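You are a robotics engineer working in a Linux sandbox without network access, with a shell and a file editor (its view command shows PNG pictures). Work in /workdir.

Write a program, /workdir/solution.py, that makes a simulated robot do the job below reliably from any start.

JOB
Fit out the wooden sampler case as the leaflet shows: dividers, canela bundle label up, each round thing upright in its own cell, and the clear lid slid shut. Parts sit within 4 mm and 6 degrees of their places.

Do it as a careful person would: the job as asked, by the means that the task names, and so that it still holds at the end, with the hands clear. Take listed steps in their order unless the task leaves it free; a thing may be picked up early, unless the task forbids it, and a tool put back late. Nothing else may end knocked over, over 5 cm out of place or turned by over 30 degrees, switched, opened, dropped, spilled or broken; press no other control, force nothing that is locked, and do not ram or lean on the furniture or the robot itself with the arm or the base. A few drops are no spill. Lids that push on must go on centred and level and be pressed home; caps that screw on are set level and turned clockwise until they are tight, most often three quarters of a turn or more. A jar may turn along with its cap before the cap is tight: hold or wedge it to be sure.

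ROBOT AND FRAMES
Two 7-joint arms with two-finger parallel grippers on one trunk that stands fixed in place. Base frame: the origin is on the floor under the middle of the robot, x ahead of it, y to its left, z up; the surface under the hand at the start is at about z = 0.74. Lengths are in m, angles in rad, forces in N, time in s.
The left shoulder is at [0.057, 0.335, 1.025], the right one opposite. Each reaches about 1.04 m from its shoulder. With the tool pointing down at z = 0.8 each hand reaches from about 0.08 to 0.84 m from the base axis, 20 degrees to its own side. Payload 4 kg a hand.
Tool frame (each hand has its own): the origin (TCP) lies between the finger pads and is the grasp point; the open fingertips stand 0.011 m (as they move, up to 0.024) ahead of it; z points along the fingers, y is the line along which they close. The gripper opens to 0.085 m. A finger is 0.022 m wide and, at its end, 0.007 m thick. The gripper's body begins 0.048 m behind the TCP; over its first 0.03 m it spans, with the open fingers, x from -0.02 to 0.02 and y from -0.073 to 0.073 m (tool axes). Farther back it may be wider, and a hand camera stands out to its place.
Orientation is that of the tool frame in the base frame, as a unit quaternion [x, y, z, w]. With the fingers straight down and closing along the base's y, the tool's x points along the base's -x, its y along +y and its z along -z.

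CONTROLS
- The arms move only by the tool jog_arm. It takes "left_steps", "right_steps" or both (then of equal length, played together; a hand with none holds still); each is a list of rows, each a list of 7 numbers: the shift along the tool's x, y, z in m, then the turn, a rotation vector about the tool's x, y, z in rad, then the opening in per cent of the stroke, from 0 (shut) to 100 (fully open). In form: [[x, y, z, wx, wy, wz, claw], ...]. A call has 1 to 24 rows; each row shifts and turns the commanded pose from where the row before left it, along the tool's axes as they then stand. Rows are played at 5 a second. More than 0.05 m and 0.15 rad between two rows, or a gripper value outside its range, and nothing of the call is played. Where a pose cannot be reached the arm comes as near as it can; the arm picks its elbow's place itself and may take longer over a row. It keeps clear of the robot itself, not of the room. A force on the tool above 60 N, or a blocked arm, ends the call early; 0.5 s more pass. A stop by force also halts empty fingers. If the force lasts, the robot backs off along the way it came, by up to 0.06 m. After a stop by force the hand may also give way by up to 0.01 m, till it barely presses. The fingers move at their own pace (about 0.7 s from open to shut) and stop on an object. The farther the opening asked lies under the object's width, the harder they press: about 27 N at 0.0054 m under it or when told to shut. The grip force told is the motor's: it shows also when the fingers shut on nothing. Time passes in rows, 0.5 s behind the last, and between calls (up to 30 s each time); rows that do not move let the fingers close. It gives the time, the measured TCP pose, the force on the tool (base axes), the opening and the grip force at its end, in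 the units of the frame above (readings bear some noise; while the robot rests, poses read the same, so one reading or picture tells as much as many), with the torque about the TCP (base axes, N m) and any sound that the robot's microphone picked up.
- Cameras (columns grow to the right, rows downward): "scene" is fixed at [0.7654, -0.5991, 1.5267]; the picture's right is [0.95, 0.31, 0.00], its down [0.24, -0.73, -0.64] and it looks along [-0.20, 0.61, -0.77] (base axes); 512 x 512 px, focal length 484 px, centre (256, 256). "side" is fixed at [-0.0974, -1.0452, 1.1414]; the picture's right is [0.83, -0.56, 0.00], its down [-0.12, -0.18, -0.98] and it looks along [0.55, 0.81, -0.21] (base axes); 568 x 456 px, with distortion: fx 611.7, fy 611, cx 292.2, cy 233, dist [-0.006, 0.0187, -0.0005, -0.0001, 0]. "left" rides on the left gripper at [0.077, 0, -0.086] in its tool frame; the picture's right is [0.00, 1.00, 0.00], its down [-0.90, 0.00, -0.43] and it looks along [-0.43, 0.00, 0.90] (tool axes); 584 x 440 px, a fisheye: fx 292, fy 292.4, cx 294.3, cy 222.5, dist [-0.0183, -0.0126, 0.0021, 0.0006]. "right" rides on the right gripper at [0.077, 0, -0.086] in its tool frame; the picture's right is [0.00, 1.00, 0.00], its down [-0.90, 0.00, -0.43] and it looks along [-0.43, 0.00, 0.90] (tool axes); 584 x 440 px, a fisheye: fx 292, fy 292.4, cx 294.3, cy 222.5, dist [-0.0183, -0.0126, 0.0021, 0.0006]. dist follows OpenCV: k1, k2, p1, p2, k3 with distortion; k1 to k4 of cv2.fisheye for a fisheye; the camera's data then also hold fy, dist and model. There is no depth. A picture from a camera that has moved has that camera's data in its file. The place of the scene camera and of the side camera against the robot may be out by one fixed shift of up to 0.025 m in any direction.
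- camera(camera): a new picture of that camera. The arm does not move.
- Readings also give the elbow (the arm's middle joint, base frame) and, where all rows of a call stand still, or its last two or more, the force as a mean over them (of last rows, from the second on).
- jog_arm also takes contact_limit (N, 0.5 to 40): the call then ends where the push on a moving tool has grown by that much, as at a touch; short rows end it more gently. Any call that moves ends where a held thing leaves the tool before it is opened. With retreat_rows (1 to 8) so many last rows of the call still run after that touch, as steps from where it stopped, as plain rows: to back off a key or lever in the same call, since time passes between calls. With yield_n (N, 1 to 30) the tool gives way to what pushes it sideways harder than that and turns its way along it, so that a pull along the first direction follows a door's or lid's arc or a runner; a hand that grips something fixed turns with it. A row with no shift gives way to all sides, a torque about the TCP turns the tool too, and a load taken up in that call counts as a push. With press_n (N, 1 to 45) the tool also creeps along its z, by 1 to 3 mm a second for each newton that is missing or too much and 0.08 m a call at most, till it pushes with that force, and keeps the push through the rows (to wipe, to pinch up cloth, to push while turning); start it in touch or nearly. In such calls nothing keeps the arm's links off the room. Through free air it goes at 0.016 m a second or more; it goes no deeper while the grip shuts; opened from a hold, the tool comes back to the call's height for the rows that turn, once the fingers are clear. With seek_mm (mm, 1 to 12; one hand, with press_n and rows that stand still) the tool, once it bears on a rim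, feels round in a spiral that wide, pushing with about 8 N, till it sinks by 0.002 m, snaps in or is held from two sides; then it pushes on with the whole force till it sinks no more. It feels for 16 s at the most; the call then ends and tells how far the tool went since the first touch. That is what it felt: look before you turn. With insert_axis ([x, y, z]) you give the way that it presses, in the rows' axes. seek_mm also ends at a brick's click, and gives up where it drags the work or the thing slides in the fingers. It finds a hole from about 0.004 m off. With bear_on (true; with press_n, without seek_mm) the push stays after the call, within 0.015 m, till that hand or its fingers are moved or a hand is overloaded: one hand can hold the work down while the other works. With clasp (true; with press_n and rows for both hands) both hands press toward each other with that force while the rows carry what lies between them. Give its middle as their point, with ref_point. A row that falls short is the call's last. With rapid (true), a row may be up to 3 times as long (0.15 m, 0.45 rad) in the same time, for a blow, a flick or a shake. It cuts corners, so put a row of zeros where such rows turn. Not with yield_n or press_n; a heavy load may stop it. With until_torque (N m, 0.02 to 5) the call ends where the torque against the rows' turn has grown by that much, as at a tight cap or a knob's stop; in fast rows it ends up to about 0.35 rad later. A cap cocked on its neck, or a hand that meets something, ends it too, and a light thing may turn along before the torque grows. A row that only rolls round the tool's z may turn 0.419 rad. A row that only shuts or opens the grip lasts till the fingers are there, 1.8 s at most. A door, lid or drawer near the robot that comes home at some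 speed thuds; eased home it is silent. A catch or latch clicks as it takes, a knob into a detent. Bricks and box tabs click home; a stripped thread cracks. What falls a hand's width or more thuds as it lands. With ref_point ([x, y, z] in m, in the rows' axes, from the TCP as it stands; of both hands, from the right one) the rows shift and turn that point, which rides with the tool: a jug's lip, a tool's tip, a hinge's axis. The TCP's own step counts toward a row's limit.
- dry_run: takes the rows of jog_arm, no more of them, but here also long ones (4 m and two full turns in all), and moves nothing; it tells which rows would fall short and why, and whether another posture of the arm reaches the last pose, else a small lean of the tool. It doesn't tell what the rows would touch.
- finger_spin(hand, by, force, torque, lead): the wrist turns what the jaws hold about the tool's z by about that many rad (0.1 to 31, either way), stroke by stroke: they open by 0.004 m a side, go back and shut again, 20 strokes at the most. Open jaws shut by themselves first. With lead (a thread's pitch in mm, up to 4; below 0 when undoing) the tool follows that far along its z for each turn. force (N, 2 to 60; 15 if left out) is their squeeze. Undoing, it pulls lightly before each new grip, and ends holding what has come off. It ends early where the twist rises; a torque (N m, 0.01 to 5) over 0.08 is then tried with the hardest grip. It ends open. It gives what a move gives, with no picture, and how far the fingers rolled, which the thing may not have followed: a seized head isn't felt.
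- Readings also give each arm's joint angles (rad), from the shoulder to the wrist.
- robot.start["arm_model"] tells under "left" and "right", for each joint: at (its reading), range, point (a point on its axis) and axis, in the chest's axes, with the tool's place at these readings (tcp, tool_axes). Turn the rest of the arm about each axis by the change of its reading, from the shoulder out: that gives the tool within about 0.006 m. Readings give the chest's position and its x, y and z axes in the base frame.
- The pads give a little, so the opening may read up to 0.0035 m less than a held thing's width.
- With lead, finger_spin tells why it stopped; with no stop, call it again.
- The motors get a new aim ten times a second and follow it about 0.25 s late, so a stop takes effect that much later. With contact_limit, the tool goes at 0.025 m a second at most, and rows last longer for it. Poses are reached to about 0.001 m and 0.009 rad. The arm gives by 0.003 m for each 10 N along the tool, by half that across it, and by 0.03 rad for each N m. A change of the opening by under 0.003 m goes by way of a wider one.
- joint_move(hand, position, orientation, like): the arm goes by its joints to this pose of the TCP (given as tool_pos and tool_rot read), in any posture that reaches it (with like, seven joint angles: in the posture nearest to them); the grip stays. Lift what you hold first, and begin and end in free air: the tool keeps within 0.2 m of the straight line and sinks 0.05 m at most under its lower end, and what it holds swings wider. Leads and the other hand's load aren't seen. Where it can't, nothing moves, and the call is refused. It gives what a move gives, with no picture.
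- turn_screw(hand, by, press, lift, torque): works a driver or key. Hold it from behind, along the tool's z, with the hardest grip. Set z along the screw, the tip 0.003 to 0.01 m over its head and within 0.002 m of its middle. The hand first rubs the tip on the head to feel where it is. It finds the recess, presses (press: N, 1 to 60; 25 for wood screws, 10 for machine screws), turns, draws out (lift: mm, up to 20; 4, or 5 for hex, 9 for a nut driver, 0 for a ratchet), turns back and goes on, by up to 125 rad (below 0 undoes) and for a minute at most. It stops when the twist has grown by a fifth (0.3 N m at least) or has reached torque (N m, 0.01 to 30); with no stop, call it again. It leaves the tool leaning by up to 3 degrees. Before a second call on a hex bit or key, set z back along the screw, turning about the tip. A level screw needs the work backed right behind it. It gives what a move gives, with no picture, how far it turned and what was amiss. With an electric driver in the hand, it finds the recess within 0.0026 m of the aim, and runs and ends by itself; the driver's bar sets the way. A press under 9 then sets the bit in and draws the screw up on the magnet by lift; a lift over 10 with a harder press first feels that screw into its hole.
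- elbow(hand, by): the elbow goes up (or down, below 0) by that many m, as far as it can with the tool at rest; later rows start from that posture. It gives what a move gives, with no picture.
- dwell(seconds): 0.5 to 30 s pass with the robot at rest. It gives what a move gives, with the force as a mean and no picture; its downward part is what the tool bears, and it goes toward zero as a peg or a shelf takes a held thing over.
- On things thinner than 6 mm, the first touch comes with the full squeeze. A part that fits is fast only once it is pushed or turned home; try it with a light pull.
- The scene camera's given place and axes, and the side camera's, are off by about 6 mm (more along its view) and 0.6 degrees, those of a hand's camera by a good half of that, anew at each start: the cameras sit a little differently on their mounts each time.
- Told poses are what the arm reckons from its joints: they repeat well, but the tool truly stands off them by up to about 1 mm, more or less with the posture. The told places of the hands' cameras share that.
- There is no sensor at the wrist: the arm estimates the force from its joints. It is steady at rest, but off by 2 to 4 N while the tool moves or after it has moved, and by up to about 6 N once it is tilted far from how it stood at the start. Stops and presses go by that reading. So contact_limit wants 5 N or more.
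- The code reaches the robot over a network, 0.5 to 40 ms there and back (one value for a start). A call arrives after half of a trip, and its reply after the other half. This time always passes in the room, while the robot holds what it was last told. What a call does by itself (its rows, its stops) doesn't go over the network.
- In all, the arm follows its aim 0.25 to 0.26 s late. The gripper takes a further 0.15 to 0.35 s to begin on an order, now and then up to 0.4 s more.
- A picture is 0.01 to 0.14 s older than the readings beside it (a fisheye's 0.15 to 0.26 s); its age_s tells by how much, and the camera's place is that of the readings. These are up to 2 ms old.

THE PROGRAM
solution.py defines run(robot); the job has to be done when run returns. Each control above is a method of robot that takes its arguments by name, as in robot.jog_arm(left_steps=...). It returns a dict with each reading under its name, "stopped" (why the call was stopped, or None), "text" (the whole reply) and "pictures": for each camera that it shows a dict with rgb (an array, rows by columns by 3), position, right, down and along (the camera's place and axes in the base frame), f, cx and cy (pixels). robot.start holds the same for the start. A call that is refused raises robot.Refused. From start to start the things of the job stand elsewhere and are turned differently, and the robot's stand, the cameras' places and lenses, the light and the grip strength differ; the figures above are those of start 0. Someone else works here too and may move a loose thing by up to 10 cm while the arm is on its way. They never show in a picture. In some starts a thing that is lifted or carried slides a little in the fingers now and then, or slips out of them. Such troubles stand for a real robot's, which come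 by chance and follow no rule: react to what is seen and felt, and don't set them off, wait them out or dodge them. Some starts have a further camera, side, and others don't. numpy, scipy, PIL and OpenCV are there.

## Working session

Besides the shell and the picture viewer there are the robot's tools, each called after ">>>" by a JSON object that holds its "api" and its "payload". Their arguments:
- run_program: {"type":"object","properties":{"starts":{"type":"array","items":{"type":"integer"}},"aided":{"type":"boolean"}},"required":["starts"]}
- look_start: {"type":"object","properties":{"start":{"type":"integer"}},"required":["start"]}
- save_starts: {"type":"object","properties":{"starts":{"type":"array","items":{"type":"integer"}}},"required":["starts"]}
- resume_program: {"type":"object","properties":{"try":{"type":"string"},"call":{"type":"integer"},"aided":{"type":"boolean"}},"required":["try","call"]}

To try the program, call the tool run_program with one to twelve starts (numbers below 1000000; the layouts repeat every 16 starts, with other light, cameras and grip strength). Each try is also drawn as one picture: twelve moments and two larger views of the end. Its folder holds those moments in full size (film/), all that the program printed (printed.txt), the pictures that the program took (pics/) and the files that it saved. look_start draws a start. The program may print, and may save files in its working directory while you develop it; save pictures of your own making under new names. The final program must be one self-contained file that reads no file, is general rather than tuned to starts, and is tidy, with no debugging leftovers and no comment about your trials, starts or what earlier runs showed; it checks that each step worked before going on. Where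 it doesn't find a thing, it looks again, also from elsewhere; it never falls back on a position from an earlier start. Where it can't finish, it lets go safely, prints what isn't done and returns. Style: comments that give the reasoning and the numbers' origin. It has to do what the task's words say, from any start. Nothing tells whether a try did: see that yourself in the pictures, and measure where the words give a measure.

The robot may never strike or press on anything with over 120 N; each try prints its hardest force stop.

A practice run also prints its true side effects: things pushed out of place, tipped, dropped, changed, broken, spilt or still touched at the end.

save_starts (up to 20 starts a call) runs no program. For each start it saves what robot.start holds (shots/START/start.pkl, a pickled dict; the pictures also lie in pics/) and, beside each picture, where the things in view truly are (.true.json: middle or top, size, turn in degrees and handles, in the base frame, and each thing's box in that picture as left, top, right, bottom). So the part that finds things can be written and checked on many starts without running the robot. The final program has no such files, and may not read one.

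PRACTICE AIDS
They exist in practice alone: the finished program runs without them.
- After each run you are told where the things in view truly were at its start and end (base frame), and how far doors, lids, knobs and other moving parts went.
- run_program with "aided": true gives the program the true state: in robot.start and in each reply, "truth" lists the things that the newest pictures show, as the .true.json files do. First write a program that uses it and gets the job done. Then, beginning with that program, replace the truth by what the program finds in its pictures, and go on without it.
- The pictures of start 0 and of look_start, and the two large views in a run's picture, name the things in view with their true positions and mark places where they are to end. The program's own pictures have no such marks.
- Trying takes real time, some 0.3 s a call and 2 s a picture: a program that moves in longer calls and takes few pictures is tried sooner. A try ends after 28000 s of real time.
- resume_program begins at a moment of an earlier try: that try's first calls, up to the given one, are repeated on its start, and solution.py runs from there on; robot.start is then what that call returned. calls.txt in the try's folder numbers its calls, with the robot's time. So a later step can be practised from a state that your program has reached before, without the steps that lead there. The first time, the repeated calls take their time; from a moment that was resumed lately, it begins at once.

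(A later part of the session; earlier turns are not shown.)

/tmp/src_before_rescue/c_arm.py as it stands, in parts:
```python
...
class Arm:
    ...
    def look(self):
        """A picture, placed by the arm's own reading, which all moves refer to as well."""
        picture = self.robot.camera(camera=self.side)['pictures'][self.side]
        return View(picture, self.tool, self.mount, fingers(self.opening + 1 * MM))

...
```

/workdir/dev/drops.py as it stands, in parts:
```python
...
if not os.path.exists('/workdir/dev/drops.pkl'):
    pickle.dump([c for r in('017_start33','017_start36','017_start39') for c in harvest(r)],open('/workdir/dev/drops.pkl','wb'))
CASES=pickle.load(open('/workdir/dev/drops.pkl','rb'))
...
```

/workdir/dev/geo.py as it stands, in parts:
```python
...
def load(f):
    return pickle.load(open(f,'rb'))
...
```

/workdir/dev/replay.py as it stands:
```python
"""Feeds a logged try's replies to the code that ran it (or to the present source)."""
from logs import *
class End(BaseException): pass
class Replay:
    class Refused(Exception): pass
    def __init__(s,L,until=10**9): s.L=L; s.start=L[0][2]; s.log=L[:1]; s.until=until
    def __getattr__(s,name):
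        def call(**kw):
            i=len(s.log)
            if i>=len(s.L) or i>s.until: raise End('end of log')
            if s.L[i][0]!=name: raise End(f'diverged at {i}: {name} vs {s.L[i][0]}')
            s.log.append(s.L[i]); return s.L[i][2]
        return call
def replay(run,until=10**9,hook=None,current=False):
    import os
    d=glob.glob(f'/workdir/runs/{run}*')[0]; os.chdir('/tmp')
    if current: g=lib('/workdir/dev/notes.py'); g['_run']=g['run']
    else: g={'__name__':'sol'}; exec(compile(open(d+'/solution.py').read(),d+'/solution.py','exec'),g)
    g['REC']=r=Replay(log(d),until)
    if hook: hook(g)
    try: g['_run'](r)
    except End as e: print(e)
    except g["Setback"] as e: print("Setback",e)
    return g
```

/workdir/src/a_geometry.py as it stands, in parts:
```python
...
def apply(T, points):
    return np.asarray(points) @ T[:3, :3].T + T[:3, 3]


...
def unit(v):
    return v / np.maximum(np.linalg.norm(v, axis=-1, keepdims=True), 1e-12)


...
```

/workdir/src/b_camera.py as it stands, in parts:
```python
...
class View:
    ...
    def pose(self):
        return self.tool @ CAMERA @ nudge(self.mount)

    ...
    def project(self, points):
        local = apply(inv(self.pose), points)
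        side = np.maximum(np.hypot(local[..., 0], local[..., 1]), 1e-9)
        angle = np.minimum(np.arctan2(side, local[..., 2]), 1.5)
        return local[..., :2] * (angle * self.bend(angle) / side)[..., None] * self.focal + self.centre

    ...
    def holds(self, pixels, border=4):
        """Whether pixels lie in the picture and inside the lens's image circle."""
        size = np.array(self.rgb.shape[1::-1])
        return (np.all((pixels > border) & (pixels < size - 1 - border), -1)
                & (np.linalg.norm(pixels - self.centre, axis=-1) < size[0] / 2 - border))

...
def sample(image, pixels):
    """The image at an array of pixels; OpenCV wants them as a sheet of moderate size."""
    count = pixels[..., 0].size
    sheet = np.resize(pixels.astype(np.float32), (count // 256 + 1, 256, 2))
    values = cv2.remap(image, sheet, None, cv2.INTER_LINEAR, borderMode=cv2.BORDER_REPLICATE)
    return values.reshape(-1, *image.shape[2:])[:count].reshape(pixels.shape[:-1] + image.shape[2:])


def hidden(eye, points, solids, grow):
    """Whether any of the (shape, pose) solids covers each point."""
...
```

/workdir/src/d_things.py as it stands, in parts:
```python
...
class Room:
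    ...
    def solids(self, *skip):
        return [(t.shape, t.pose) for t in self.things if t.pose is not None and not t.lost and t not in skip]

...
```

View /tmp/m.png

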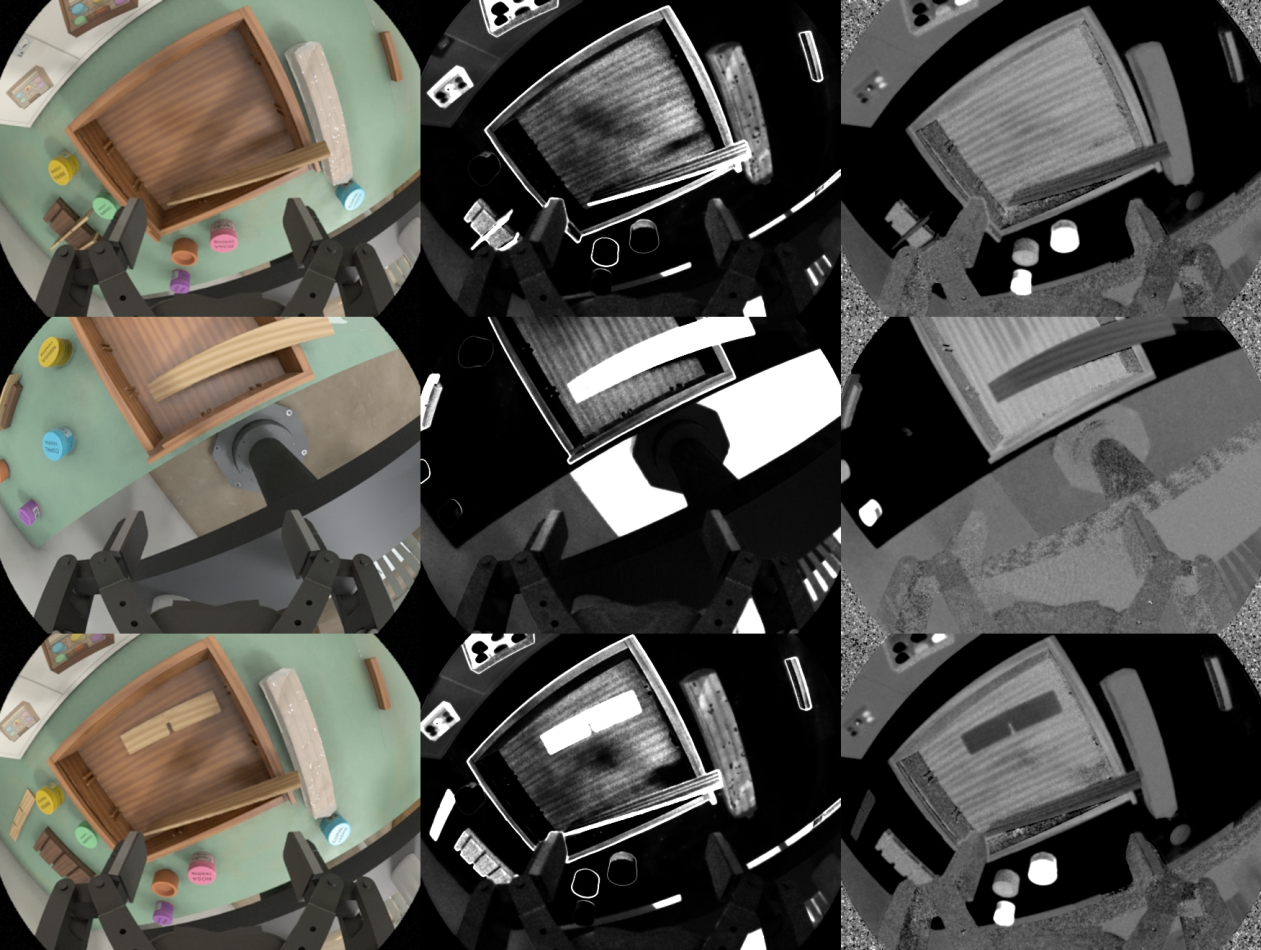

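```bash
cd /workdir/dev && cat > a.py <<'E'
from replay import *
import os
PTS={'div':[],'case':[],'burner':[],'bundle':[]}
def hook(g):
    A=g['Arm']; look=A.look
    def lk(s):
        v=look(s); R=s.room
        if R.lid.pose is None: return v
        for key,things in(('div',R.dividers),('case',[R.case]),('burner',[R.pots[4]]),('bundle',[R.bundle])):
            for t in things:
                if t is s.load: continue
                if key=='case': P=np.random.uniform(-1,1,(60,3))*(.088,.07,0)+(0,0,.0065); P=np.r_[P,np.random.uniform(-1,1,(30,3))*(.09,0,.018)+(0,.0745,.03),np.random.uniform(-1,1,(20,3))*(.09,.002,0)+(0,.08,.0565)]
                elif key=='div': P=np.random.uniform(-1,1,(40,3))*(.05,0,.004)+(0,0,.016); P[:,1]=np.repeat([-.0025,.0025],20); P=np.r_[P,np.random.uniform(-1,1,(10,3))*(.025,0,0)+(0,0,.0245)]
                elif key=='burner': a=np.random.uniform(0,7,30); P=np.c_[.0205*np.cos(a),.0205*np.sin(a),np.full(30,.018)]; P=np.r_[P,P[:10]*(.83,.83,1.7)]
                else: P=np.random.uniform(-1,1,(20,3))*(.07,.01,0)+(0,0,.0345)
                W=apply(t.pose,P); px=v.project(W); ok=v.holds(px)&~hidden(v.eye,W,[v.hand,*R.solids(R.walls,R.lid,t)],.002)&~hidden(v.eye,W,[(t.shape,t.pose)],0)&(np.linalg.norm(W-v.eye,axis=1)<.3)
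                if key=='div': ok&=(np.abs(unit(v.eye-W)@t.pose[:3,1])>.35)|(P[:,2]>.024)
                if ok.any(): PTS[key].append(sample(v.tint,px[ok]))
        return v
    A.look=lk
if not os.path.exists('/tmp/pts.pkl'):
    for r,u in(('016_start54',170),('016_start55',70),('016_start60',80),('016_start51',30),('017_start33',28),('017_start36',28)): replay(r,hook=hook,until=u)
    pickle.dump(PTS,open('/tmp/pts.pkl','wb'))
PTS=pickle.load(open('/tmp/pts.pkl','rb'))
im=np.full((600,700,3),255,np.uint8); Q=lambda p:(int((p[0]+.1)*500),int((.35-p[1])*500))
for x in np.arange(0,1.3,.2): cv2.line(im,Q((x,1)),Q((x,-1)),(220,220,220)); cv2.putText(im,'%.1f'%x,Q((x,.3)),0,.4,0)
for y in np.arange(-.8,.3,.2): cv2.line(im,Q((-1,y)),Q((2,y)),(220,220,220)); cv2.putText(im,'%.1f'%y,Q((-.1,y)),0,.4,0)
for k,col in(('case',(0,0,255)),('div',(255,0,0)),('burner',(0,160,0)),('bundle',(0,0,0))):
    P=np.concatenate(PTS[k]); P=P[np.random.permutation(len(P))[:2500]]; print(k,len(P),np.percentile(P[:,2],[5,50,95]))
    for p in P: cv2.circle(im,Q(p),0,col,-1)
cv2.imwrite('/tmp/m.png',im)
E
python3 a.py | tail -4
```

```text
case [[0.84, 0.99], [0.82, 1.0]]
misfit 0.06487840729141395
canela bundle None site [  0.6    0.   -94.03]Traceback (most recent call last):
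  File "/workdir/dev/a.py", line 22, in <module>
    for r,u in(('016_start54',170),('016_start55',70),('016_start60',80),('016_start51',30),('017_start33',28),('017_start36',28)): replay(r,hook=hook,until=u)
                                                                                                                                    ~~~~~~^^^^^^^^^^^^^^^^^^^^^
  File "/workdir/dev/replay.py", line 21, in replay
    try: g['_run'](r)
         ~~~~~~~~~^^^
  File "/workdir/runs/016_start54/solution.py", line 1477, in run
    job.install(part)
    ~~~~~~~~~~~^^^^^^
  File "/workdir/runs/016_start54/solution.py", line 1507, in install
    line='    == %-12s off %s tilt %s t %.0f'%(part.name[:12],np.round(e*1e3,1),t['tilt'],REC.t)
         ~~~~~~~~~~~~~~~~~~~~~~~~~~~~~~~~~~~~^~~~~~~~~~~~~~~~~~~~~~~~~~~~~~~~~~~~~~~~~~~~~~~~~~~
TypeError: must be real number, not function
```

View /tmp/m.png

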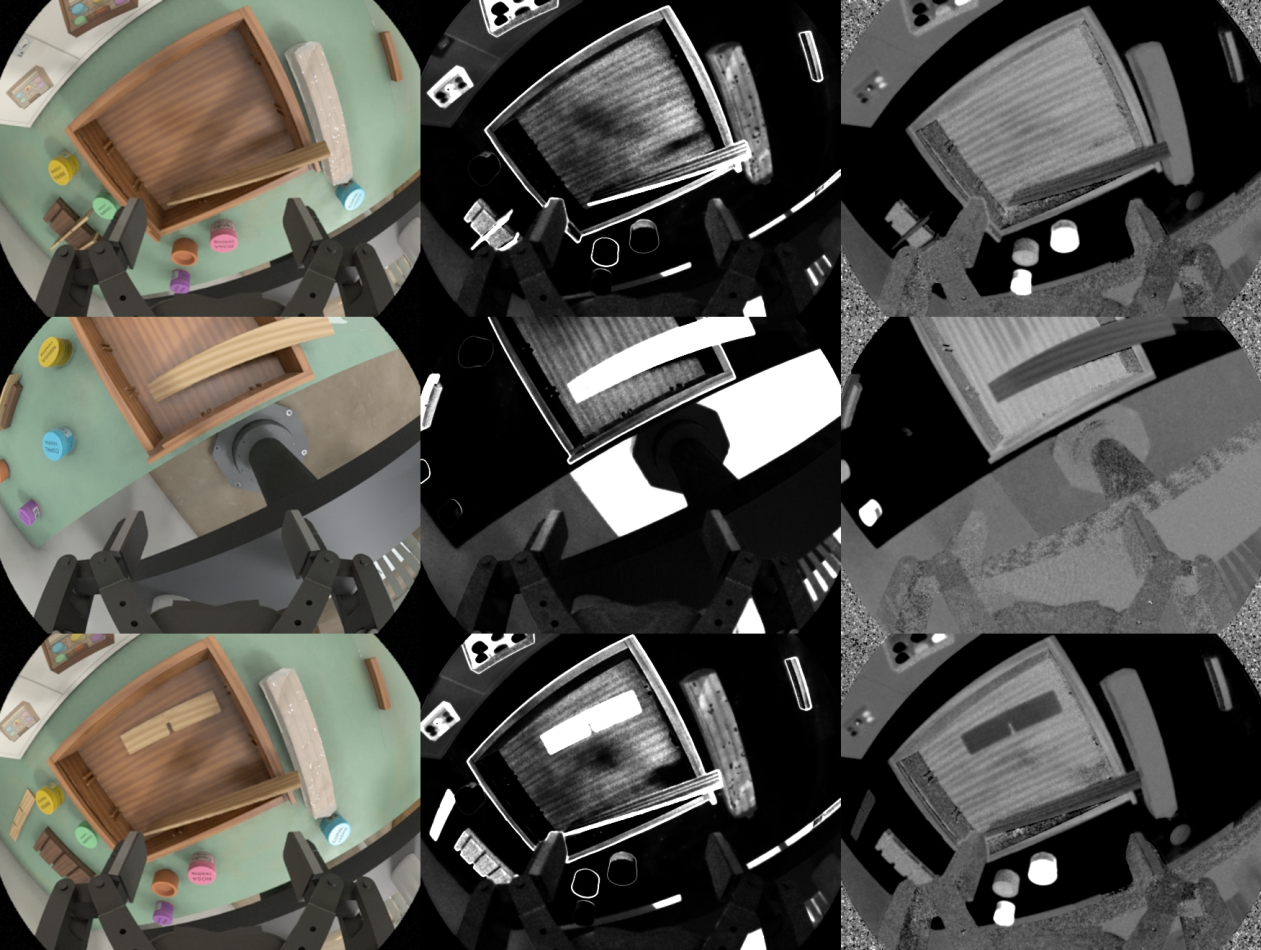

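```bash
cd /workdir; ls; wc -l src/*.py dev/*.py; cat src/a_geometry.py
```

```text
dev
pics
runs
shots
solution.py
src
start0
   157 src/a_geometry.py
   195 src/b_camera.py
   187 src/b_fit.py
   304 src/c_arm.py
   307 src/d_things.py
   172 src/e_plan.py
   354 src/f_job.py
    31 dev/a.py
    39 dev/base0.py
    35 dev/base1.py
    76 dev/base2.py
     8 dev/build.py
    10 dev/calls.py
    43 dev/drops.py
     4 dev/ed.py
    29 dev/fake.py
    52 dev/fit1.py
    62 dev/geo.py
    28 dev/kin.py
    43 dev/logs.py
    29 dev/m_drop.py
    12 dev/m_lid.py
     6 dev/m_steps.py
     9 dev/m_survey.py
     9 dev/mont.py
    29 dev/notes.py
    22 dev/plan.py
    20 dev/rec.py
    24 dev/replay.py
    39 dev/rooms.py
     6 dev/show.py
    54 dev/t_cal.py
    25 dev/t_cal2.py
    40 dev/t_cal3.py
    12 dev/t_trace.py
  2472 total
import functools
import itertools

import cv2
import numpy as np
from scipy.optimize import least_squares
from scipy.spatial import ConvexHull
from scipy.spatial.transform import Rotation

MM = 1e-3
DEG = np.pi / 180
TABLE = 0.74                # height of the work surface, from the task
UP = np.array([0., 0., 1.])


# ---------------------------------------------------------------- poses (4 x 4 matrices)

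def pose(position=(0, 0, 0), turn=(0, 0, 0)):
    T = np.eye(4)
    T[:3, :3] = cv2.Rodrigues(np.array(turn, float))[0]
    T[:3, 3] = position
    return T


def flat(x, y, yaw=0.0, z=TABLE):
    return pose((x, y, z), (0, 0, yaw))


def nudge(twist):
    return pose(twist[:3], twist[3:])


def stacked(turns, point, places):
    """An array of poses with these turns, which put a point of the thing at these places."""
    poses = np.tile(np.eye(4), (len(places), 1, 1))
    poses[:, :3, :3], poses[:, :3, 3] = turns.as_matrix(), places - turns.apply(point)
    return poses


def inv(T):
    out = np.eye(4)
    out[:3, :3] = T[:3, :3].T
    out[:3, 3] = -T[:3, 3] @ T[:3, :3]
    return out


def apply(T, points):
    return np.asarray(points) @ T[:3, :3].T + T[:3, 3]


def turn_of(R):
    """Rotation vector of a rotation matrix; exact also for the tiniest turns."""
    sine = np.array([R[2, 1] - R[1, 2], R[0, 2] - R[2, 0], R[1, 0] - R[0, 1]]) / 2
    if np.trace(R[:3, :3]) > 2.9999:
        return sine
    return cv2.Rodrigues(np.ascontiguousarray(R[:3, :3]))[0].ravel()


def twist_of(T):
    return np.r_[T[:3, 3], turn_of(T)]


def yaw_of(T):
    return np.arctan2(T[1, 0], T[0, 0])


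def wrap(angle, period=2 * np.pi):
    return (angle + period / 2) % period - period / 2


def unit(v):
    return v / np.maximum(np.linalg.norm(v, axis=-1, keepdims=True), 1e-12)


def lifted(T, height):
    return pose(height * UP) @ T


# ---------------------------------------------------------------- shapes

def box(x0, x1, y0, y1, z0, z1):
    (x0, x1), (y0, y1) = sorted((x0, x1)), sorted((y0, y1))
    return [(x0, y0), (x1, y0), (x1, y1), (x0, y1)], z0, z1


def drum(radius, z0, z1, sides=28):
    angles = np.arange(sides) * 2 * np.pi / sides
    return np.c_[np.cos(angles), np.sin(angles)] * radius / np.cos(np.pi / sides), z0, z1


class Shape:
    """A union of convex prisms (outline, from, to; in mm) drawn out along the third of `axes`.

    One description serves three ends: clearance, lines of sight and the edges a camera sees.
    With `limbs`, the lines along a round side count as edges where they form the outline.
    """

    def __init__(self, prisms, bevel=0.0, step=4, least=1, axes=np.eye(3), limbs=False, trusted=lambda points: True):
        self.bevel = bevel * MM
        self.planes, self.parts, edges = [], [], []
        for outline, z0, z1 in prisms:
            skin = []
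            corners = np.array(outline, float)
            ahead = np.roll(corners, -1, 0)
            if np.sum(corners[:, 0] * ahead[:, 1] - corners[:, 1] * ahead[:, 0]) < 0:
                corners = corners[::-1]
            corners = np.c_[corners, np.zeros(len(corners))]
            sides = np.roll(corners, -1, 0) - corners
            normals = unit(np.cross(sides, UP))
            self.planes.append((np.r_[normals, [UP, -UP]] @ axes,
                                np.r_[np.sum(normals * corners, 1), z1, -z0] * MM))
            for i, (corner, side) in enumerate(zip(corners, sides)):
                lines = [(corner + z1 * UP, side, UP), (corner + z0 * UP, side, -UP)]
                if limbs or normals[i] @ normals[i - 1] < 0.7:
                    lines.append((corner + z0 * UP, (z1 - z0) * UP, normals[i - 1]))
                for origin, run, other in lines:
                    count = max(least, int(np.ceil(np.linalg.norm(run) / step)))
                    edges += [(origin + run * (k + 0.5) / count, normals[i], other) for k in range(count)]
                    skin += [origin + run * k / count for k in range(count)]
            self.parts.append(np.array(skin) @ axes * MM)
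        points, first, second = np.array(edges).transpose(1, 0, 2) @ axes
        # An edge counts only where it can be trusted to show, and not where two prisms meet.
        real = np.ones(len(points), bool) & trusted(points)
        points = points * MM
        for a, b in ((first, second), (second, first)):
            for along in (-1, 1):
                real &= self.distance(points + 0.1 * MM * (a + along * b)) > 0
        self.edges = points[real], first[real], second[real]
        self.skin = np.concatenate(self.parts)
        self.middle = (self.skin.min(0) + self.skin.max(0)) / 2
        self.radius = np.linalg.norm(self.skin - self.middle, axis=1).max()

    def facets(self, count=120):
        """Points spread evenly over a convex shape's surface, and their outward normals."""
        hull = ConvexHull(self.skin)
        corners = self.skin[hull.simplices]
        areas = np.linalg.norm(np.cross(corners[:, 1] - corners[:, 0], corners[:, 2] - corners[:, 0]), axis=1)
        k = np.searchsorted(np.cumsum(areas), (np.arange(count) + 0.5) / count * areas.sum())
        shares = np.random.default_rng(0).dirichlet((1, 1, 1), count)
        return np.einsum('ij,ijk->ik', shares, corners[k]), hull.equations[k, :3]

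    def distance(self, points):
        """Distance from the surface (below 0 inside); near corners it errs on the safe side."""
        return np.min([(points @ A.T - b).max(-1) for A, b in self.planes], 0)

    def blocks(self, eye, points, grow=0.0):
        """Whether the shape, grown by so much, stands between the eye and each point."""
        rays = points - eye
        blocked = np.zeros(len(points), bool)
        for A, b in self.planes:
            rate = rays @ A.T
            rate[np.abs(rate) < 1e-12] = 1e-12
            t = (b + grow - A @ eye) / rate
            enter = np.where(rate < 0, t, 0).max(1)
            leave = np.where(rate > 0, t, 1).min(1)
            blocked |= enter < leave
        return blocked
```

```bash
cd /workdir; cat src/b_camera.py; cat src/c_arm.py
```

```text
# ---------------------------------------------------------------- pictures

# The hand camera in the tool frame, from the task: its axes are right, down and along.
CAMERA = np.eye(4)
CAMERA[:3] = np.c_[(0, 1, 0), (-0.9021, 0, -0.4315), (-0.4315, 0, 0.9021), (0.077, 0, -0.086)]
MAT_HUE = np.array([-0.19, -0.19])      # log(R/G) and log(B/G) of the green mat in white light
# A colour is (tint, spread, gloss). The tint is log(R/G), log(B/G) and log(G) less those of the mat,
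# as measured on the things themselves; gloss is how far toward white a highlight may pale it.
GREY = np.float32([0.21, 0.12, 0.3])
MAT = ((0, 0, -0.2), (0.1, 0.09, 0.9), 0)
WOOD = ((0.62, -0.2, -0.6), (0.17, 0.2, 0.8), 0.2)
BLACK = ((0.1, 0.1, -1.9), (0.6, 0.6, 0.7), 0)


class View:
    """One fisheye picture of a hand camera, with the way from the base frame into it."""

    def __init__(self, picture, tool, mount, gripper):
        self.tool, self.hand = tool, (gripper, tool)
        self.mount = mount          # shared with the arm, so a calibration reaches older views too
        self.matches = {}
        self.focal = np.array([picture['f'], picture['fy']])
        self.centre = np.array([picture['cx'], picture['cy']])
        self.dist = picture['dist']
        self.rgb = np.asarray(picture['rgb'], np.float32)
        # Colours are taken against the mat in the same picture, which cancels cast and exposure.
        log = np.log(cv2.GaussianBlur(self.rgb, (0, 0), 0.7) + 4)
        tint = np.dstack([log[..., 0] - log[..., 1], log[..., 2] - log[..., 1], log[..., 1]])
        some = tint[::3, ::3].reshape(-1, 3)
        some = some[some[:, 2] > np.log(45)]
        mat = np.r_[MAT_HUE, np.log(150)]
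        for reach in (0.16, 0.12, 0.08):
            near = some[np.linalg.norm(some[:, :2] - mat[:2], axis=1) < reach]
            if len(near) > 50:
                mat = np.median(near, 0)
        self.tint = (tint - mat).astype(np.float32)
        self.gain = 150 / np.exp(mat[2])

    @property
    def pose(self):
        return self.tool @ CAMERA @ nudge(self.mount)

    @property
    def eye(self):
        return self.pose[:3, 3]

    @property
    def pixels(self):
        return np.indices(self.rgb.shape[:2])[::-1].transpose(1, 2, 0)

    def bend(self, angle):
        k, square = self.dist, angle * angle
        return 1 + square * (k[0] + square * (k[1] + square * (k[2] + square * k[3])))

    def project(self, points):
        local = apply(inv(self.pose), points)
        side = np.maximum(np.hypot(local[..., 0], local[..., 1]), 1e-9)
        angle = np.minimum(np.arctan2(side, local[..., 2]), 1.5)
        return local[..., :2] * (angle * self.bend(angle) / side)[..., None] * self.focal + self.centre

    def on_plane(self, pixels, z):
        q = (pixels - self.centre) / self.focal
        angle = bent = np.maximum(np.linalg.norm(q, axis=-1, keepdims=True), 1e-9)
        for _ in range(6):
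            angle = bent / self.bend(angle)
        rays = np.concatenate([q * np.sin(angle) / bent, np.cos(angle)], -1) @ self.pose[:3, :3].T
        return self.eye + rays * (z - self.eye[2]) / np.minimum(rays[..., 2:], -1e-3)

    def holds(self, pixels, border=4):
        """Whether pixels lie in the picture and inside the lens's image circle."""
        size = np.array(self.rgb.shape[1::-1])
        return (np.all((pixels > border) & (pixels < size - 1 - border), -1)
                & (np.linalg.norm(pixels - self.centre, axis=-1) < size[0] / 2 - border))

    def likeness(self, colour):
        """Per pixel, 0 to 1, how well it matches a colour."""
        if colour not in self.matches:
            tint, spread, gloss = np.float32(colour[0]), np.float32(colour[1]), colour[2]
            off, paler = (self.tint - tint) / spread, (GREY - tint) / spread
            off -= np.clip(off @ paler / (paler @ paler + 1e-6), 0, gloss)[..., None] * paler
            self.matches[colour] = np.exp(-0.5 * np.sum(off * off, -1))
        return self.matches[colour]

    def owned(self, colour):
        """Per pixel, 0 to 1, whether it may belong to a thing of this colour, lit or in shade."""
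        return np.minimum(2 * self.likeness((colour[0], (*colour[1][:2], 0.7), colour[2])), 1)

    def grain(self):
        """Per pixel: how much of an edge it is (0 to 1), and that times cos and sin of twice its direction."""
        smooth = cv2.GaussianBlur(np.log(self.rgb + 12), (0, 0), 0.8)
        gx, gy = (cv2.Sobel(smooth, -1, *order) / 8 for order in ((1, 0), (0, 1)))
        xx, yy, xy = (np.sum(a * b, 2) for a, b in ((gx, gx), (gy, gy), (gx, gy)))
        slope = np.sqrt(xx + yy + 1e-9)
        return np.dstack([xx + yy, yy - xx, -2 * xy]) / (slope * (slope + 0.08))[..., None]

    def free(self, solids):
        """Mask of the pixels that show neither the hand nor any of the solids."""
        mask = self.holds(self.pixels).astype(np.uint8)
        for shape, T in [self.hand, *solids]:
            for part in shape.parts:
                points = apply(T, part)
                ahead = unit(points - self.eye) @ self.pose[:3, 2] > 0.1
                if ahead.sum() > 2:
                    cv2.fillConvexPoly(mask, cv2.convexHull(np.int32(self.project(points[ahead]))), 0)
        return cv2.erode(mask, np.ones((5, 5))).astype(np.float32)


def sample(image, pixels):
    """The image at an array of pixels; OpenCV wants them as a sheet of moderate size."""
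    count = pixels[..., 0].size
    sheet = np.resize(pixels.astype(np.float32), (count // 256 + 1, 256, 2))
    values = cv2.remap(image, sheet, None, cv2.INTER_LINEAR, borderMode=cv2.BORDER_REPLICATE)
    return values.reshape(-1, *image.shape[2:])[:count].reshape(pixels.shape[:-1] + image.shape[2:])


def hidden(eye, points, solids, grow):
    """Whether any of the (shape, pose) solids covers each point."""
    out = np.zeros(len(points), bool)
    for shape, T in solids:
        back = inv(T)
        out |= shape.blocks(apply(back, eye), apply(back, points), grow)
    return out


class Outline:
    """The edges that a shape at a pose shows in a view, and what the picture holds across each."""

    PITCH = 0.5     # px between the samples of a profile

    def __init__(self, view, shape, T, covers=(), reach=4, colour=None):
        self.view = view
        eye = apply(inv(T), view.eye)
        points, first, second = shape.edges
        sight = unit(eye - points)
        facing = np.c_[np.sum(sight * first, 1), np.sum(sight * second, 1)]
        along = unit(np.cross(first, second))
        across = unit(np.cross(along, sight))
        across *= np.sign(np.sum(across * (first + second), 1))[:, None]
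        rim = facing.min(1) < 0.02       # a face seen this flatly is no wider than a line
        # A rounded edge shows its outline where the line of sight grazes it, a crease at its middle.
        shown = points + shape.bevel * (np.where(rim[:, None], across, unit(first + second)) - first - second)
        pixels = view.project(apply(T, shown))
        keep = (facing.max(1) > 0.02) & view.holds(pixels) & (rim | (np.sum(first * second, 1) < 0.7))
        keep[keep] = ~shape.blocks(eye, points[keep] + 0.2 * MM * (first + second)[keep])
        keep[keep] = ~hidden(view.eye, apply(T, (points + 3 * MM * sight)[keep]), covers, 1 * MM)
        self.points, self.pixels, across = shown[keep], pixels[keep], across[keep]
        self.count = len(self.points)
        self.normals = np.zeros((0, 2))
        self.offsets = np.arange(-reach, reach + 0.1, self.PITCH)
        self.strength = self.response = np.zeros((0, len(self.offsets)))
        self.outer = np.zeros(0, bool)
        if not self.count:
            return
        tangents = unit(view.project(apply(T, self.points + along[keep] * MM)) - self.pixels)
        self.normals = tangents[:, ::-1] * (1, -1)
        outward = view.project(apply(T, self.points + across * MM)) - self.pixels
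        self.normals *= np.sign(np.sum(self.normals * outward, 1))[:, None]
        beyond = self.points + across * 1.5 * MM
        self.outer = rim[keep] & ~shape.blocks(eye, eye + 3 * (beyond - eye))

        steps = np.arange(-reach - 2, reach + 2.1, self.PITCH)
        line = self.pixels[:, None] + steps[:, None] * self.normals[:, None]

        def profile(image):
            return np.mean([sample(image, line + k * tangents[:, None]) for k in (-2, -1, 0, 1, 2)], 0)

        colours = profile(view.rgb) * view.gain
        self.strength = np.linalg.norm(colours[:, 6:-2] - colours[:, 2:-6], axis=2)
        self.response = self.strength / (self.strength + 25)
        if colour:
            like = profile(view.likeness(colour))
            fall = np.clip(like[:, :-8] - like[:, 8:], 0, 1)
            self.response[self.outer] *= 0.3 + 2 * fall[self.outer]

    def shift(self, T):
        """How far (px) each edge point moves across its edge when the shape stands at T."""
        return np.sum((self.view.project(apply(T, self.points)) - self.pixels) * self.normals, 1)

    def rates(self, T, twists):
        return np.array([self.shift(T @ nudge(t * 1e-2)) for t in twists]).T / 1e-2

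    def found(self, within):
        """Offset (px) and weight of the picture's edge next to each expected one."""
        s = self.strength
        peak = (s[:, 1:-1] >= s[:, :-2]) & (s[:, 1:-1] > s[:, 2:])
        merit = peak * self.response[:, 1:-1] * np.exp(-0.5 * (self.offsets[1:-1] / within) ** 2)
        rows, k = np.arange(self.count), merit.argmax(1) + 1
        before, at, after = s[rows, k - 1], s[rows, k], s[rows, k + 1]
        fine = 0.5 * (before - after) / np.minimum(before - 2 * at + after, -1e-6)
        offset = self.offsets[k] + self.PITCH * np.clip(fine, -0.5, 0.5)
        weight = np.clip((at - 6) / 25, 0, 1) * (merit.max(1) > 0.02)
        return offset, weight


# ---------------------------------------------------------------- the hand

STROKE = 85 * MM
STEP = np.repeat([1 * MM, 0.5 * DEG], 3)    # the arm follows its aim in steps of this size, in base axes


def fingertip(opening):
    """How far the tips stand ahead of the TCP: they swing on 57.5 mm links, 11 mm open to 24 mm shut."""
    return np.sqrt((57.5 * MM) ** 2 - (37 * MM - (STROKE - opening) / 2) ** 2) - 33 * MM


@functools.lru_cache(None)
def finger_shape(opening_mm):
    """Pads, finger backs and linkage: sizes from the task and from side views of the gripper."""
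    inner, tip = opening_mm / 2, fingertip(opening_mm * MM) / MM
    prisms = [box(-31, 31, -40, 40, -100, -66), box(-20, 20, -inner - 8, inner + 8, -70, -58)]
    for s in (-1, 1):
        prisms += [box(-11, 11, s * inner, s * (inner + 7.5), tip - 38, tip),
                   box(-7.5, 7.5, s * inner, s * (inner + 13.5), tip - 38, tip - 6.5),
                   box(-20, 20, s * inner, s * (inner + 16), -70, tip - 38),
                   box(-20, 20, s * (0.6 * inner + 1), s * (inner + 16), -70, tip - 50),
                   box(-15, 15, s * inner, s * max(inner + 32, 50), -95, tip - 44)]
    return Shape(prisms, step=5)


def fingers(opening):
    return finger_shape(int(round(np.clip(opening, 0, STROKE) / MM)))


# What lies behind the fingers: wrist, wrist joint, plug box, camera and camera bracket.
WRIST = Shape([drum(45, -265, -95, 12), drum(62, -350, -265, 12), box(-64, 0, -25, 25, -125, -82),
               box(0, 103, -24, 24, -135, -76), box(0, 92, -46, 46, -165, -135)], step=25)
# The open pads as the camera sees them; two boxes stand in for their rounded tips.
OPEN_PADS = Shape([box(-half, half, s * 42.75, s * 49.6, -26, tip)
                   for s in (-1, 1) for half, tip in ((11, 7.5), (8, 10.8))], step=1.2,
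                  trusted=lambda p: (p[:, 2] > 7.4) | ((np.abs(p[:, 1]) < 43) & (p[:, 2] > -22)))


def hand_pose(position, azimuth, tilt=0.0):
    """Fingers down, the camera on the side `azimuth`; a tilt above 0 leans the tips toward that side."""
    return pose(position, azimuth * UP) @ np.diag([1., -1., -1., 1.]) @ pose(turn=(0, tilt, 0))


def azimuth_of(T):
    """The camera's side once the tool is swung straight down by the shortest way."""
    return np.arctan2(T[1, 0] + T[0, 1], T[0, 0] - T[1, 1])


class Setback(Exception):
    """A step did not go as planned; the caller looks again and tries anew."""


class Chain:
    """The arm's joints, from the model that the robot gives."""

    def __init__(self, start, side):
        model, chest = start['arm_model'][side], pose(start['chest position'])
        chest[:3, :3] = np.transpose(start['chest axes'])
        self.zero = np.array(model['at'])
        self.low, self.high = np.transpose(model['range'])
        self.points = apply(chest, model['point'])
        self.axes = unit(np.array(model['axis']) @ chest[:3, :3].T)
        self.tool = pose(model['tcp'])
        self.tool[:3, :3] = np.transpose(model['tool_axes'])
        self.tool = chest @ self.tool

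    def forward(self, joints):
        T, points, axes = np.eye(4), [], []
        for point, axis, angle in zip(self.points, self.axes, joints - self.zero):
            points.append(apply(T, point))
            axes.append(T[:3, :3] @ axis)
            step = pose(turn=axis * angle)
            step[:3, 3] = point - step[:3, :3] @ point
            T = T @ step
        return T @ self.tool, np.array(points), np.array(axes)

    def solve(self, goal, joints, free=np.ones(7)):
        """The least change of the joints that reaches the goal, as the robot does it; else None."""
        joints = np.array(joints, float)
        for _ in range(25):
            T, points, axes = self.forward(joints)
            error = np.r_[goal[:3, 3] - T[:3, 3], turn_of(goal @ inv(T))]
            if np.abs(error).max() < 3e-4:
                return joints
            J = np.c_[np.cross(axes, T[:3, 3] - points), axes].T * free
            change = J.T @ np.linalg.solve(J @ J.T + 1e-4 * np.eye(6), error)
            joints += change * min(1, 0.4 / np.abs(change).max())
        return None

    def allows(self, joints, margin=0.08):
        # Near a straight elbow (joint 4) the arm turns clumsy, so that one keeps a wider margin.
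        return (joints is not None and joints[3] > 0.3
                and np.all(joints > self.low + margin) and np.all(joints < self.high - margin))

    def upright(self, goal):
        """The posture for a goal with the elbow straight above the line from shoulder to hand."""
        reach = goal[:2, 3] - 0.3 * goal[:2, 2] - self.points[0, :2]
        heading = np.arctan2(reach[1], reach[0])
        guess = [heading, 0.6, 0, 1.3, 0, 1.25, wrap(azimuth_of(goal) - heading)]
        return self.solve(goal, guess, free=np.array([1, 1, 0, 1, 1, 1, 1]))


def glide(start, goal, pace=1.0, long_way=False):
    """Poses for rows from start to goal that set off and arrive gently."""
    spin = wrap(azimuth_of(goal) - azimuth_of(start))
    if long_way:
        spin -= 2 * np.pi * np.sign(spin)
    lean = turn_of(pose(turn=-spin * UP) @ goal @ inv(start))
    shift = goal[:3, 3] - start[:3, 3]
    # A row may take 0.05 m and 0.15 rad; the first and last two go at a third and two thirds.
    length = max(np.linalg.norm(shift) / 0.045, np.hypot(spin, np.linalg.norm(lean)) / 0.135) / pace
    count = int(np.ceil(length + min(2, 3 * length))) or 1
    speed = np.minimum(np.minimum(np.arange(1, count + 1), np.arange(count, 0, -1)), 3)
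    poses = []
    for u in np.cumsum(speed) / speed.sum():
        T = pose(turn=u * spin * UP) @ pose(turn=u * lean) @ start
        T[:3, 3] = start[:3, 3] + u * shift
        poses.append(T)
    return poses


class Arm:
    """One arm with its hand, its camera and what it holds."""

    def __init__(self, robot, side, room):
        self.robot, self.side, self.room = robot, side, room
        self.chain = Chain(robot.start, side)
        self.shoulder = self.chain.points[0, :2]
        # Each arm waits beside its shoulder, out of the other's way; the left one has the wall next to it.
        self.berth = hand_pose((0.40, 0.38, 1.05) if side == 'left' else (0.36, -0.56, 1.05), 0)
        self.mount = np.zeros(6)        # how the camera sits off its told place
        self.load = None
        self.grasp = np.eye(4)          # the load in the tool frame
        self.bias = np.eye(4)           # how far off its true pose the load appears to the camera
        self.read(robot.start)
        self.aim = self.tool            # the commanded pose, which rows go on from
        self.claw = STROKE

    def read(self, reply):
        def reading(name):
            return np.array(reply[f'{self.side}_{name}'], float)

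        quaternion = unit(reading('tool_rot'))
        angle = 2 * np.arccos(np.clip(quaternion[3], -1, 1))
        self.tool = pose(reading('tool_pos'), unit(quaternion[:3]) * angle)
        self.joints, self.force = reading('joint angles'), reading('ft_force')
        self.opening = float(reading('opening'))
        if self.load:
            self.load.pose = self.tool @ self.grasp

    def play(self, poses, claw=None, rest=0, **options):
        """Send poses as rows, then `rest` still rows. Returns why the arm stopped early, or None."""
        self.claw = self.claw if claw is None else float(np.clip(claw, 0, STROKE))
        poses = list(poses)
        poses += [poses[-1] if poses else self.aim] * rest
        for first in range(0, len(poses), 24):
            rows = []
            for T in poses[first:first + 24]:
                rows.append([*np.round(twist_of(inv(self.aim) @ T), 7).tolist(), 100 * self.claw / STROKE])
                self.aim = T
            reply = self.robot.jog_arm(**{f'{self.side}_steps': rows}, **options)
            self.read(reply)
            if reply['stopped']:
                self.aim = self.tool
                return reply['stopped']
        return None

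    def run(self, poses, claw=None, rest=0, **options):
        stop = self.play(poses, claw, rest, **options)
        if stop:
            raise Setback(f'the {self.side} arm stopped: {stop}')

    def move(self, goal, claw=None, rest=0, pace=1.0):
        self.run(glide(self.aim, goal, pace), claw, rest)

    def grip(self, claw):
        self.run([], claw, rest=1)

    def look(self):
        """A picture, placed by the arm's own reading, which all moves refer to as well."""
        picture = self.robot.camera(camera=self.side)['pictures'][self.side]
        return View(picture, self.tool, self.mount, fingers(self.opening + 1 * MM))

    def lack(self, goal):
        """Shift and turn, in base axes, from the measured pose to the goal."""
        return np.r_[goal[:3, 3] - self.tool[:3, 3], turn_of(goal @ inv(self.tool))]

    def onward(self, change):
        """The commanded pose, shifted and turned in base axes."""
        T = pose(turn=change[3:]) @ self.aim
        T[:3, 3] = self.aim[:3, 3] + change[:3]
        return T

    def settle(self, goal, pace=0.3):
        """Come as close to a goal as the arm's steps allow, going by the reading."""
        for _ in range(4):
            lack = self.lack(goal)
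            lack[np.abs(lack) < 0.62 * STEP] = 0
            if not lack.any():
                break
            self.move(self.onward(lack), rest=2, pace=pace)

    def rise(self, height, pace=0.3, rest=0):
        self.move(lifted(self.aim, height), rest=rest, pace=pace)

    def press(self, shift, limit=7, pace=0.1):
        """Shift slowly and end at a touch of so many N. Returns how far (m) the tool stayed short."""
        end = self.tool[:3, 3] + shift
        stop = self.play(glide(self.aim, pose(shift) @ self.aim, pace), rest=1, contact_limit=limit)
        return max((end - self.tool[:3, 3]) @ unit(shift), 0.1 * MM) if stop else 0.0

    def descend(self, goal, limit=7, pace=0.1):
        """Press straight down to the goal's height."""
        return self.press(self.lack(goal)[2] * UP, limit, pace)

    def strain(self, T):
        """What a pose asks of the arm: near 0 if easy, infinite if it can't be taken."""
        # The wrist joint is 0.31 m behind the TCP; upper arm and forearm together span 0.735 m.
        wrist = T[:3, 3] - 0.31 * T[:3, 2] - self.chain.points[1]
        reach = np.linalg.norm(wrist)
        twist = abs(wrap(azimuth_of(T) - np.arctan2(wrist[1], wrist[0])))
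        if not 0.26 < reach < 0.722 or twist > 150 * DEG:
            return np.inf
        return 20 * max(0, reach - 0.66) + 0.5 * reach + 0.05 * twist ** 2

    def points(self, T, opening):
        """Points on the hand and its load when the tool stands at T."""
        parts = [fingers(opening).skin, WRIST.skin]
        if self.load:
            parts.append(apply(self.grasp, self.load.shape.skin))
        return apply(T, np.concatenate(parts))

    def links(self, joints):
        """Points along forearm and wrist, for keeping the arms apart."""
        T, points, _ = self.chain.forward(joints)
        return np.r_[np.linspace(points[3], points[5], 6), np.linspace(points[5], T[:3, 3], 6),
                     [apply(T, (0.06, 0, -0.11))]]

    def passable(self, poses, opening):
        """Whether the joints can follow the poses and nothing stands in the way."""
        other = self.room.arms[self.room.arms.index(self) - 1]
        others, joints = other.links(other.joints), self.joints
        # The elbow is about 0.07 m thick, and the left one works close to the room's wall.
        elbow_limit = max(self.room.area[3] - 0.085, self.links(joints)[0, 1] + 0.005)
        # An end that is close to something must not bar the way to or from it.
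        ends = [self.room.clearance(self.points(T, opening), self.load) for T in [self.aim, *poses[-1:]]]
        margin = min(8 * MM, min(ends) - 1.5 * MM)
        for T in poses:
            joints = self.chain.solve(T, joints)
            if not self.chain.allows(joints, margin=0.02):
                return False
            links = self.links(joints)
            if np.linalg.norm(links[:, None] - others, axis=2).min() < 0.16 or links[0, 1] > elbow_limit:
                return False
            if self.room.clearance(self.points(T, opening), self.load) < margin:
                return False
        return True

    def above(self, T, height):
        """T, raised until all of hand and load are at least so high over the table."""
        lowest = self.points(T, 0)[:, 2].min()
        return lifted(T, max(0, TABLE + height - lowest))

    def travel(self, goal, claw=None, height=0.075):
        """Go over the top of things to a goal in free air. The case, the tallest, is 56 mm high."""
        opening = max(self.opening, self.claw if claw is None else claw)
        for attempt in range(2):
            start, end = self.above(self.aim, height), self.above(goal, height)
            hubs = [end[:3, 3], start[:3, 3], (0.48, 0.5 * self.shoulder[1], max(start[2, 3], end[2, 3]))]
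            routes = [[start, end]]
            # Else turn the hand in one place, where there is room for the camera to swing.
            for hub, (a, b) in itertools.product(hubs, [(start.copy(), end.copy())]):
                a, b = a.copy(), b.copy()
                a[:3, 3] = b[:3, 3] = hub
                routes.append([start, a, b, end])
            for route, long_way in itertools.product(routes, (False, True)):
                poses = []
                for a, b in zip([self.aim] + route, route + [goal]):
                    if not np.allclose(a, b, atol=1e-4):
                        turns = abs(wrap(azimuth_of(a) - azimuth_of(b))) > 0.05
                        poses += glide(a, b, long_way=long_way and turns)
                if self.passable(poses, opening):
                    self.run(poses, claw, rest=2)
                    # After a stop the commanded pose is known only to a step; readings in free air mend that.
                    self.aim = self.onward(-0.3 * self.lack(self.aim))
                    return
            if attempt or not self.straighten():
                raise Setback(f'no free way for the {self.side} arm')

    def straighten(self):
        """Put the elbow back on top: rows let it drift, and the joints' ranges then run out."""
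        self.move(self.above(self.aim, 0.09))
        joints = self.chain.upright(self.aim)
        if not self.chain.allows(joints) or np.abs(joints - self.joints).max() < 0.15:
            return False
        turn = turn_of(self.aim)
        angle = np.linalg.norm(turn)
        reply = self.robot.joint_move(
            hand=self.side, position=self.aim[:3, 3].tolist(), like=joints.tolist(),
            orientation=[*(unit(turn) * np.sin(angle / 2)).tolist(), float(np.cos(angle / 2))])
        self.read(reply)
        return True
```

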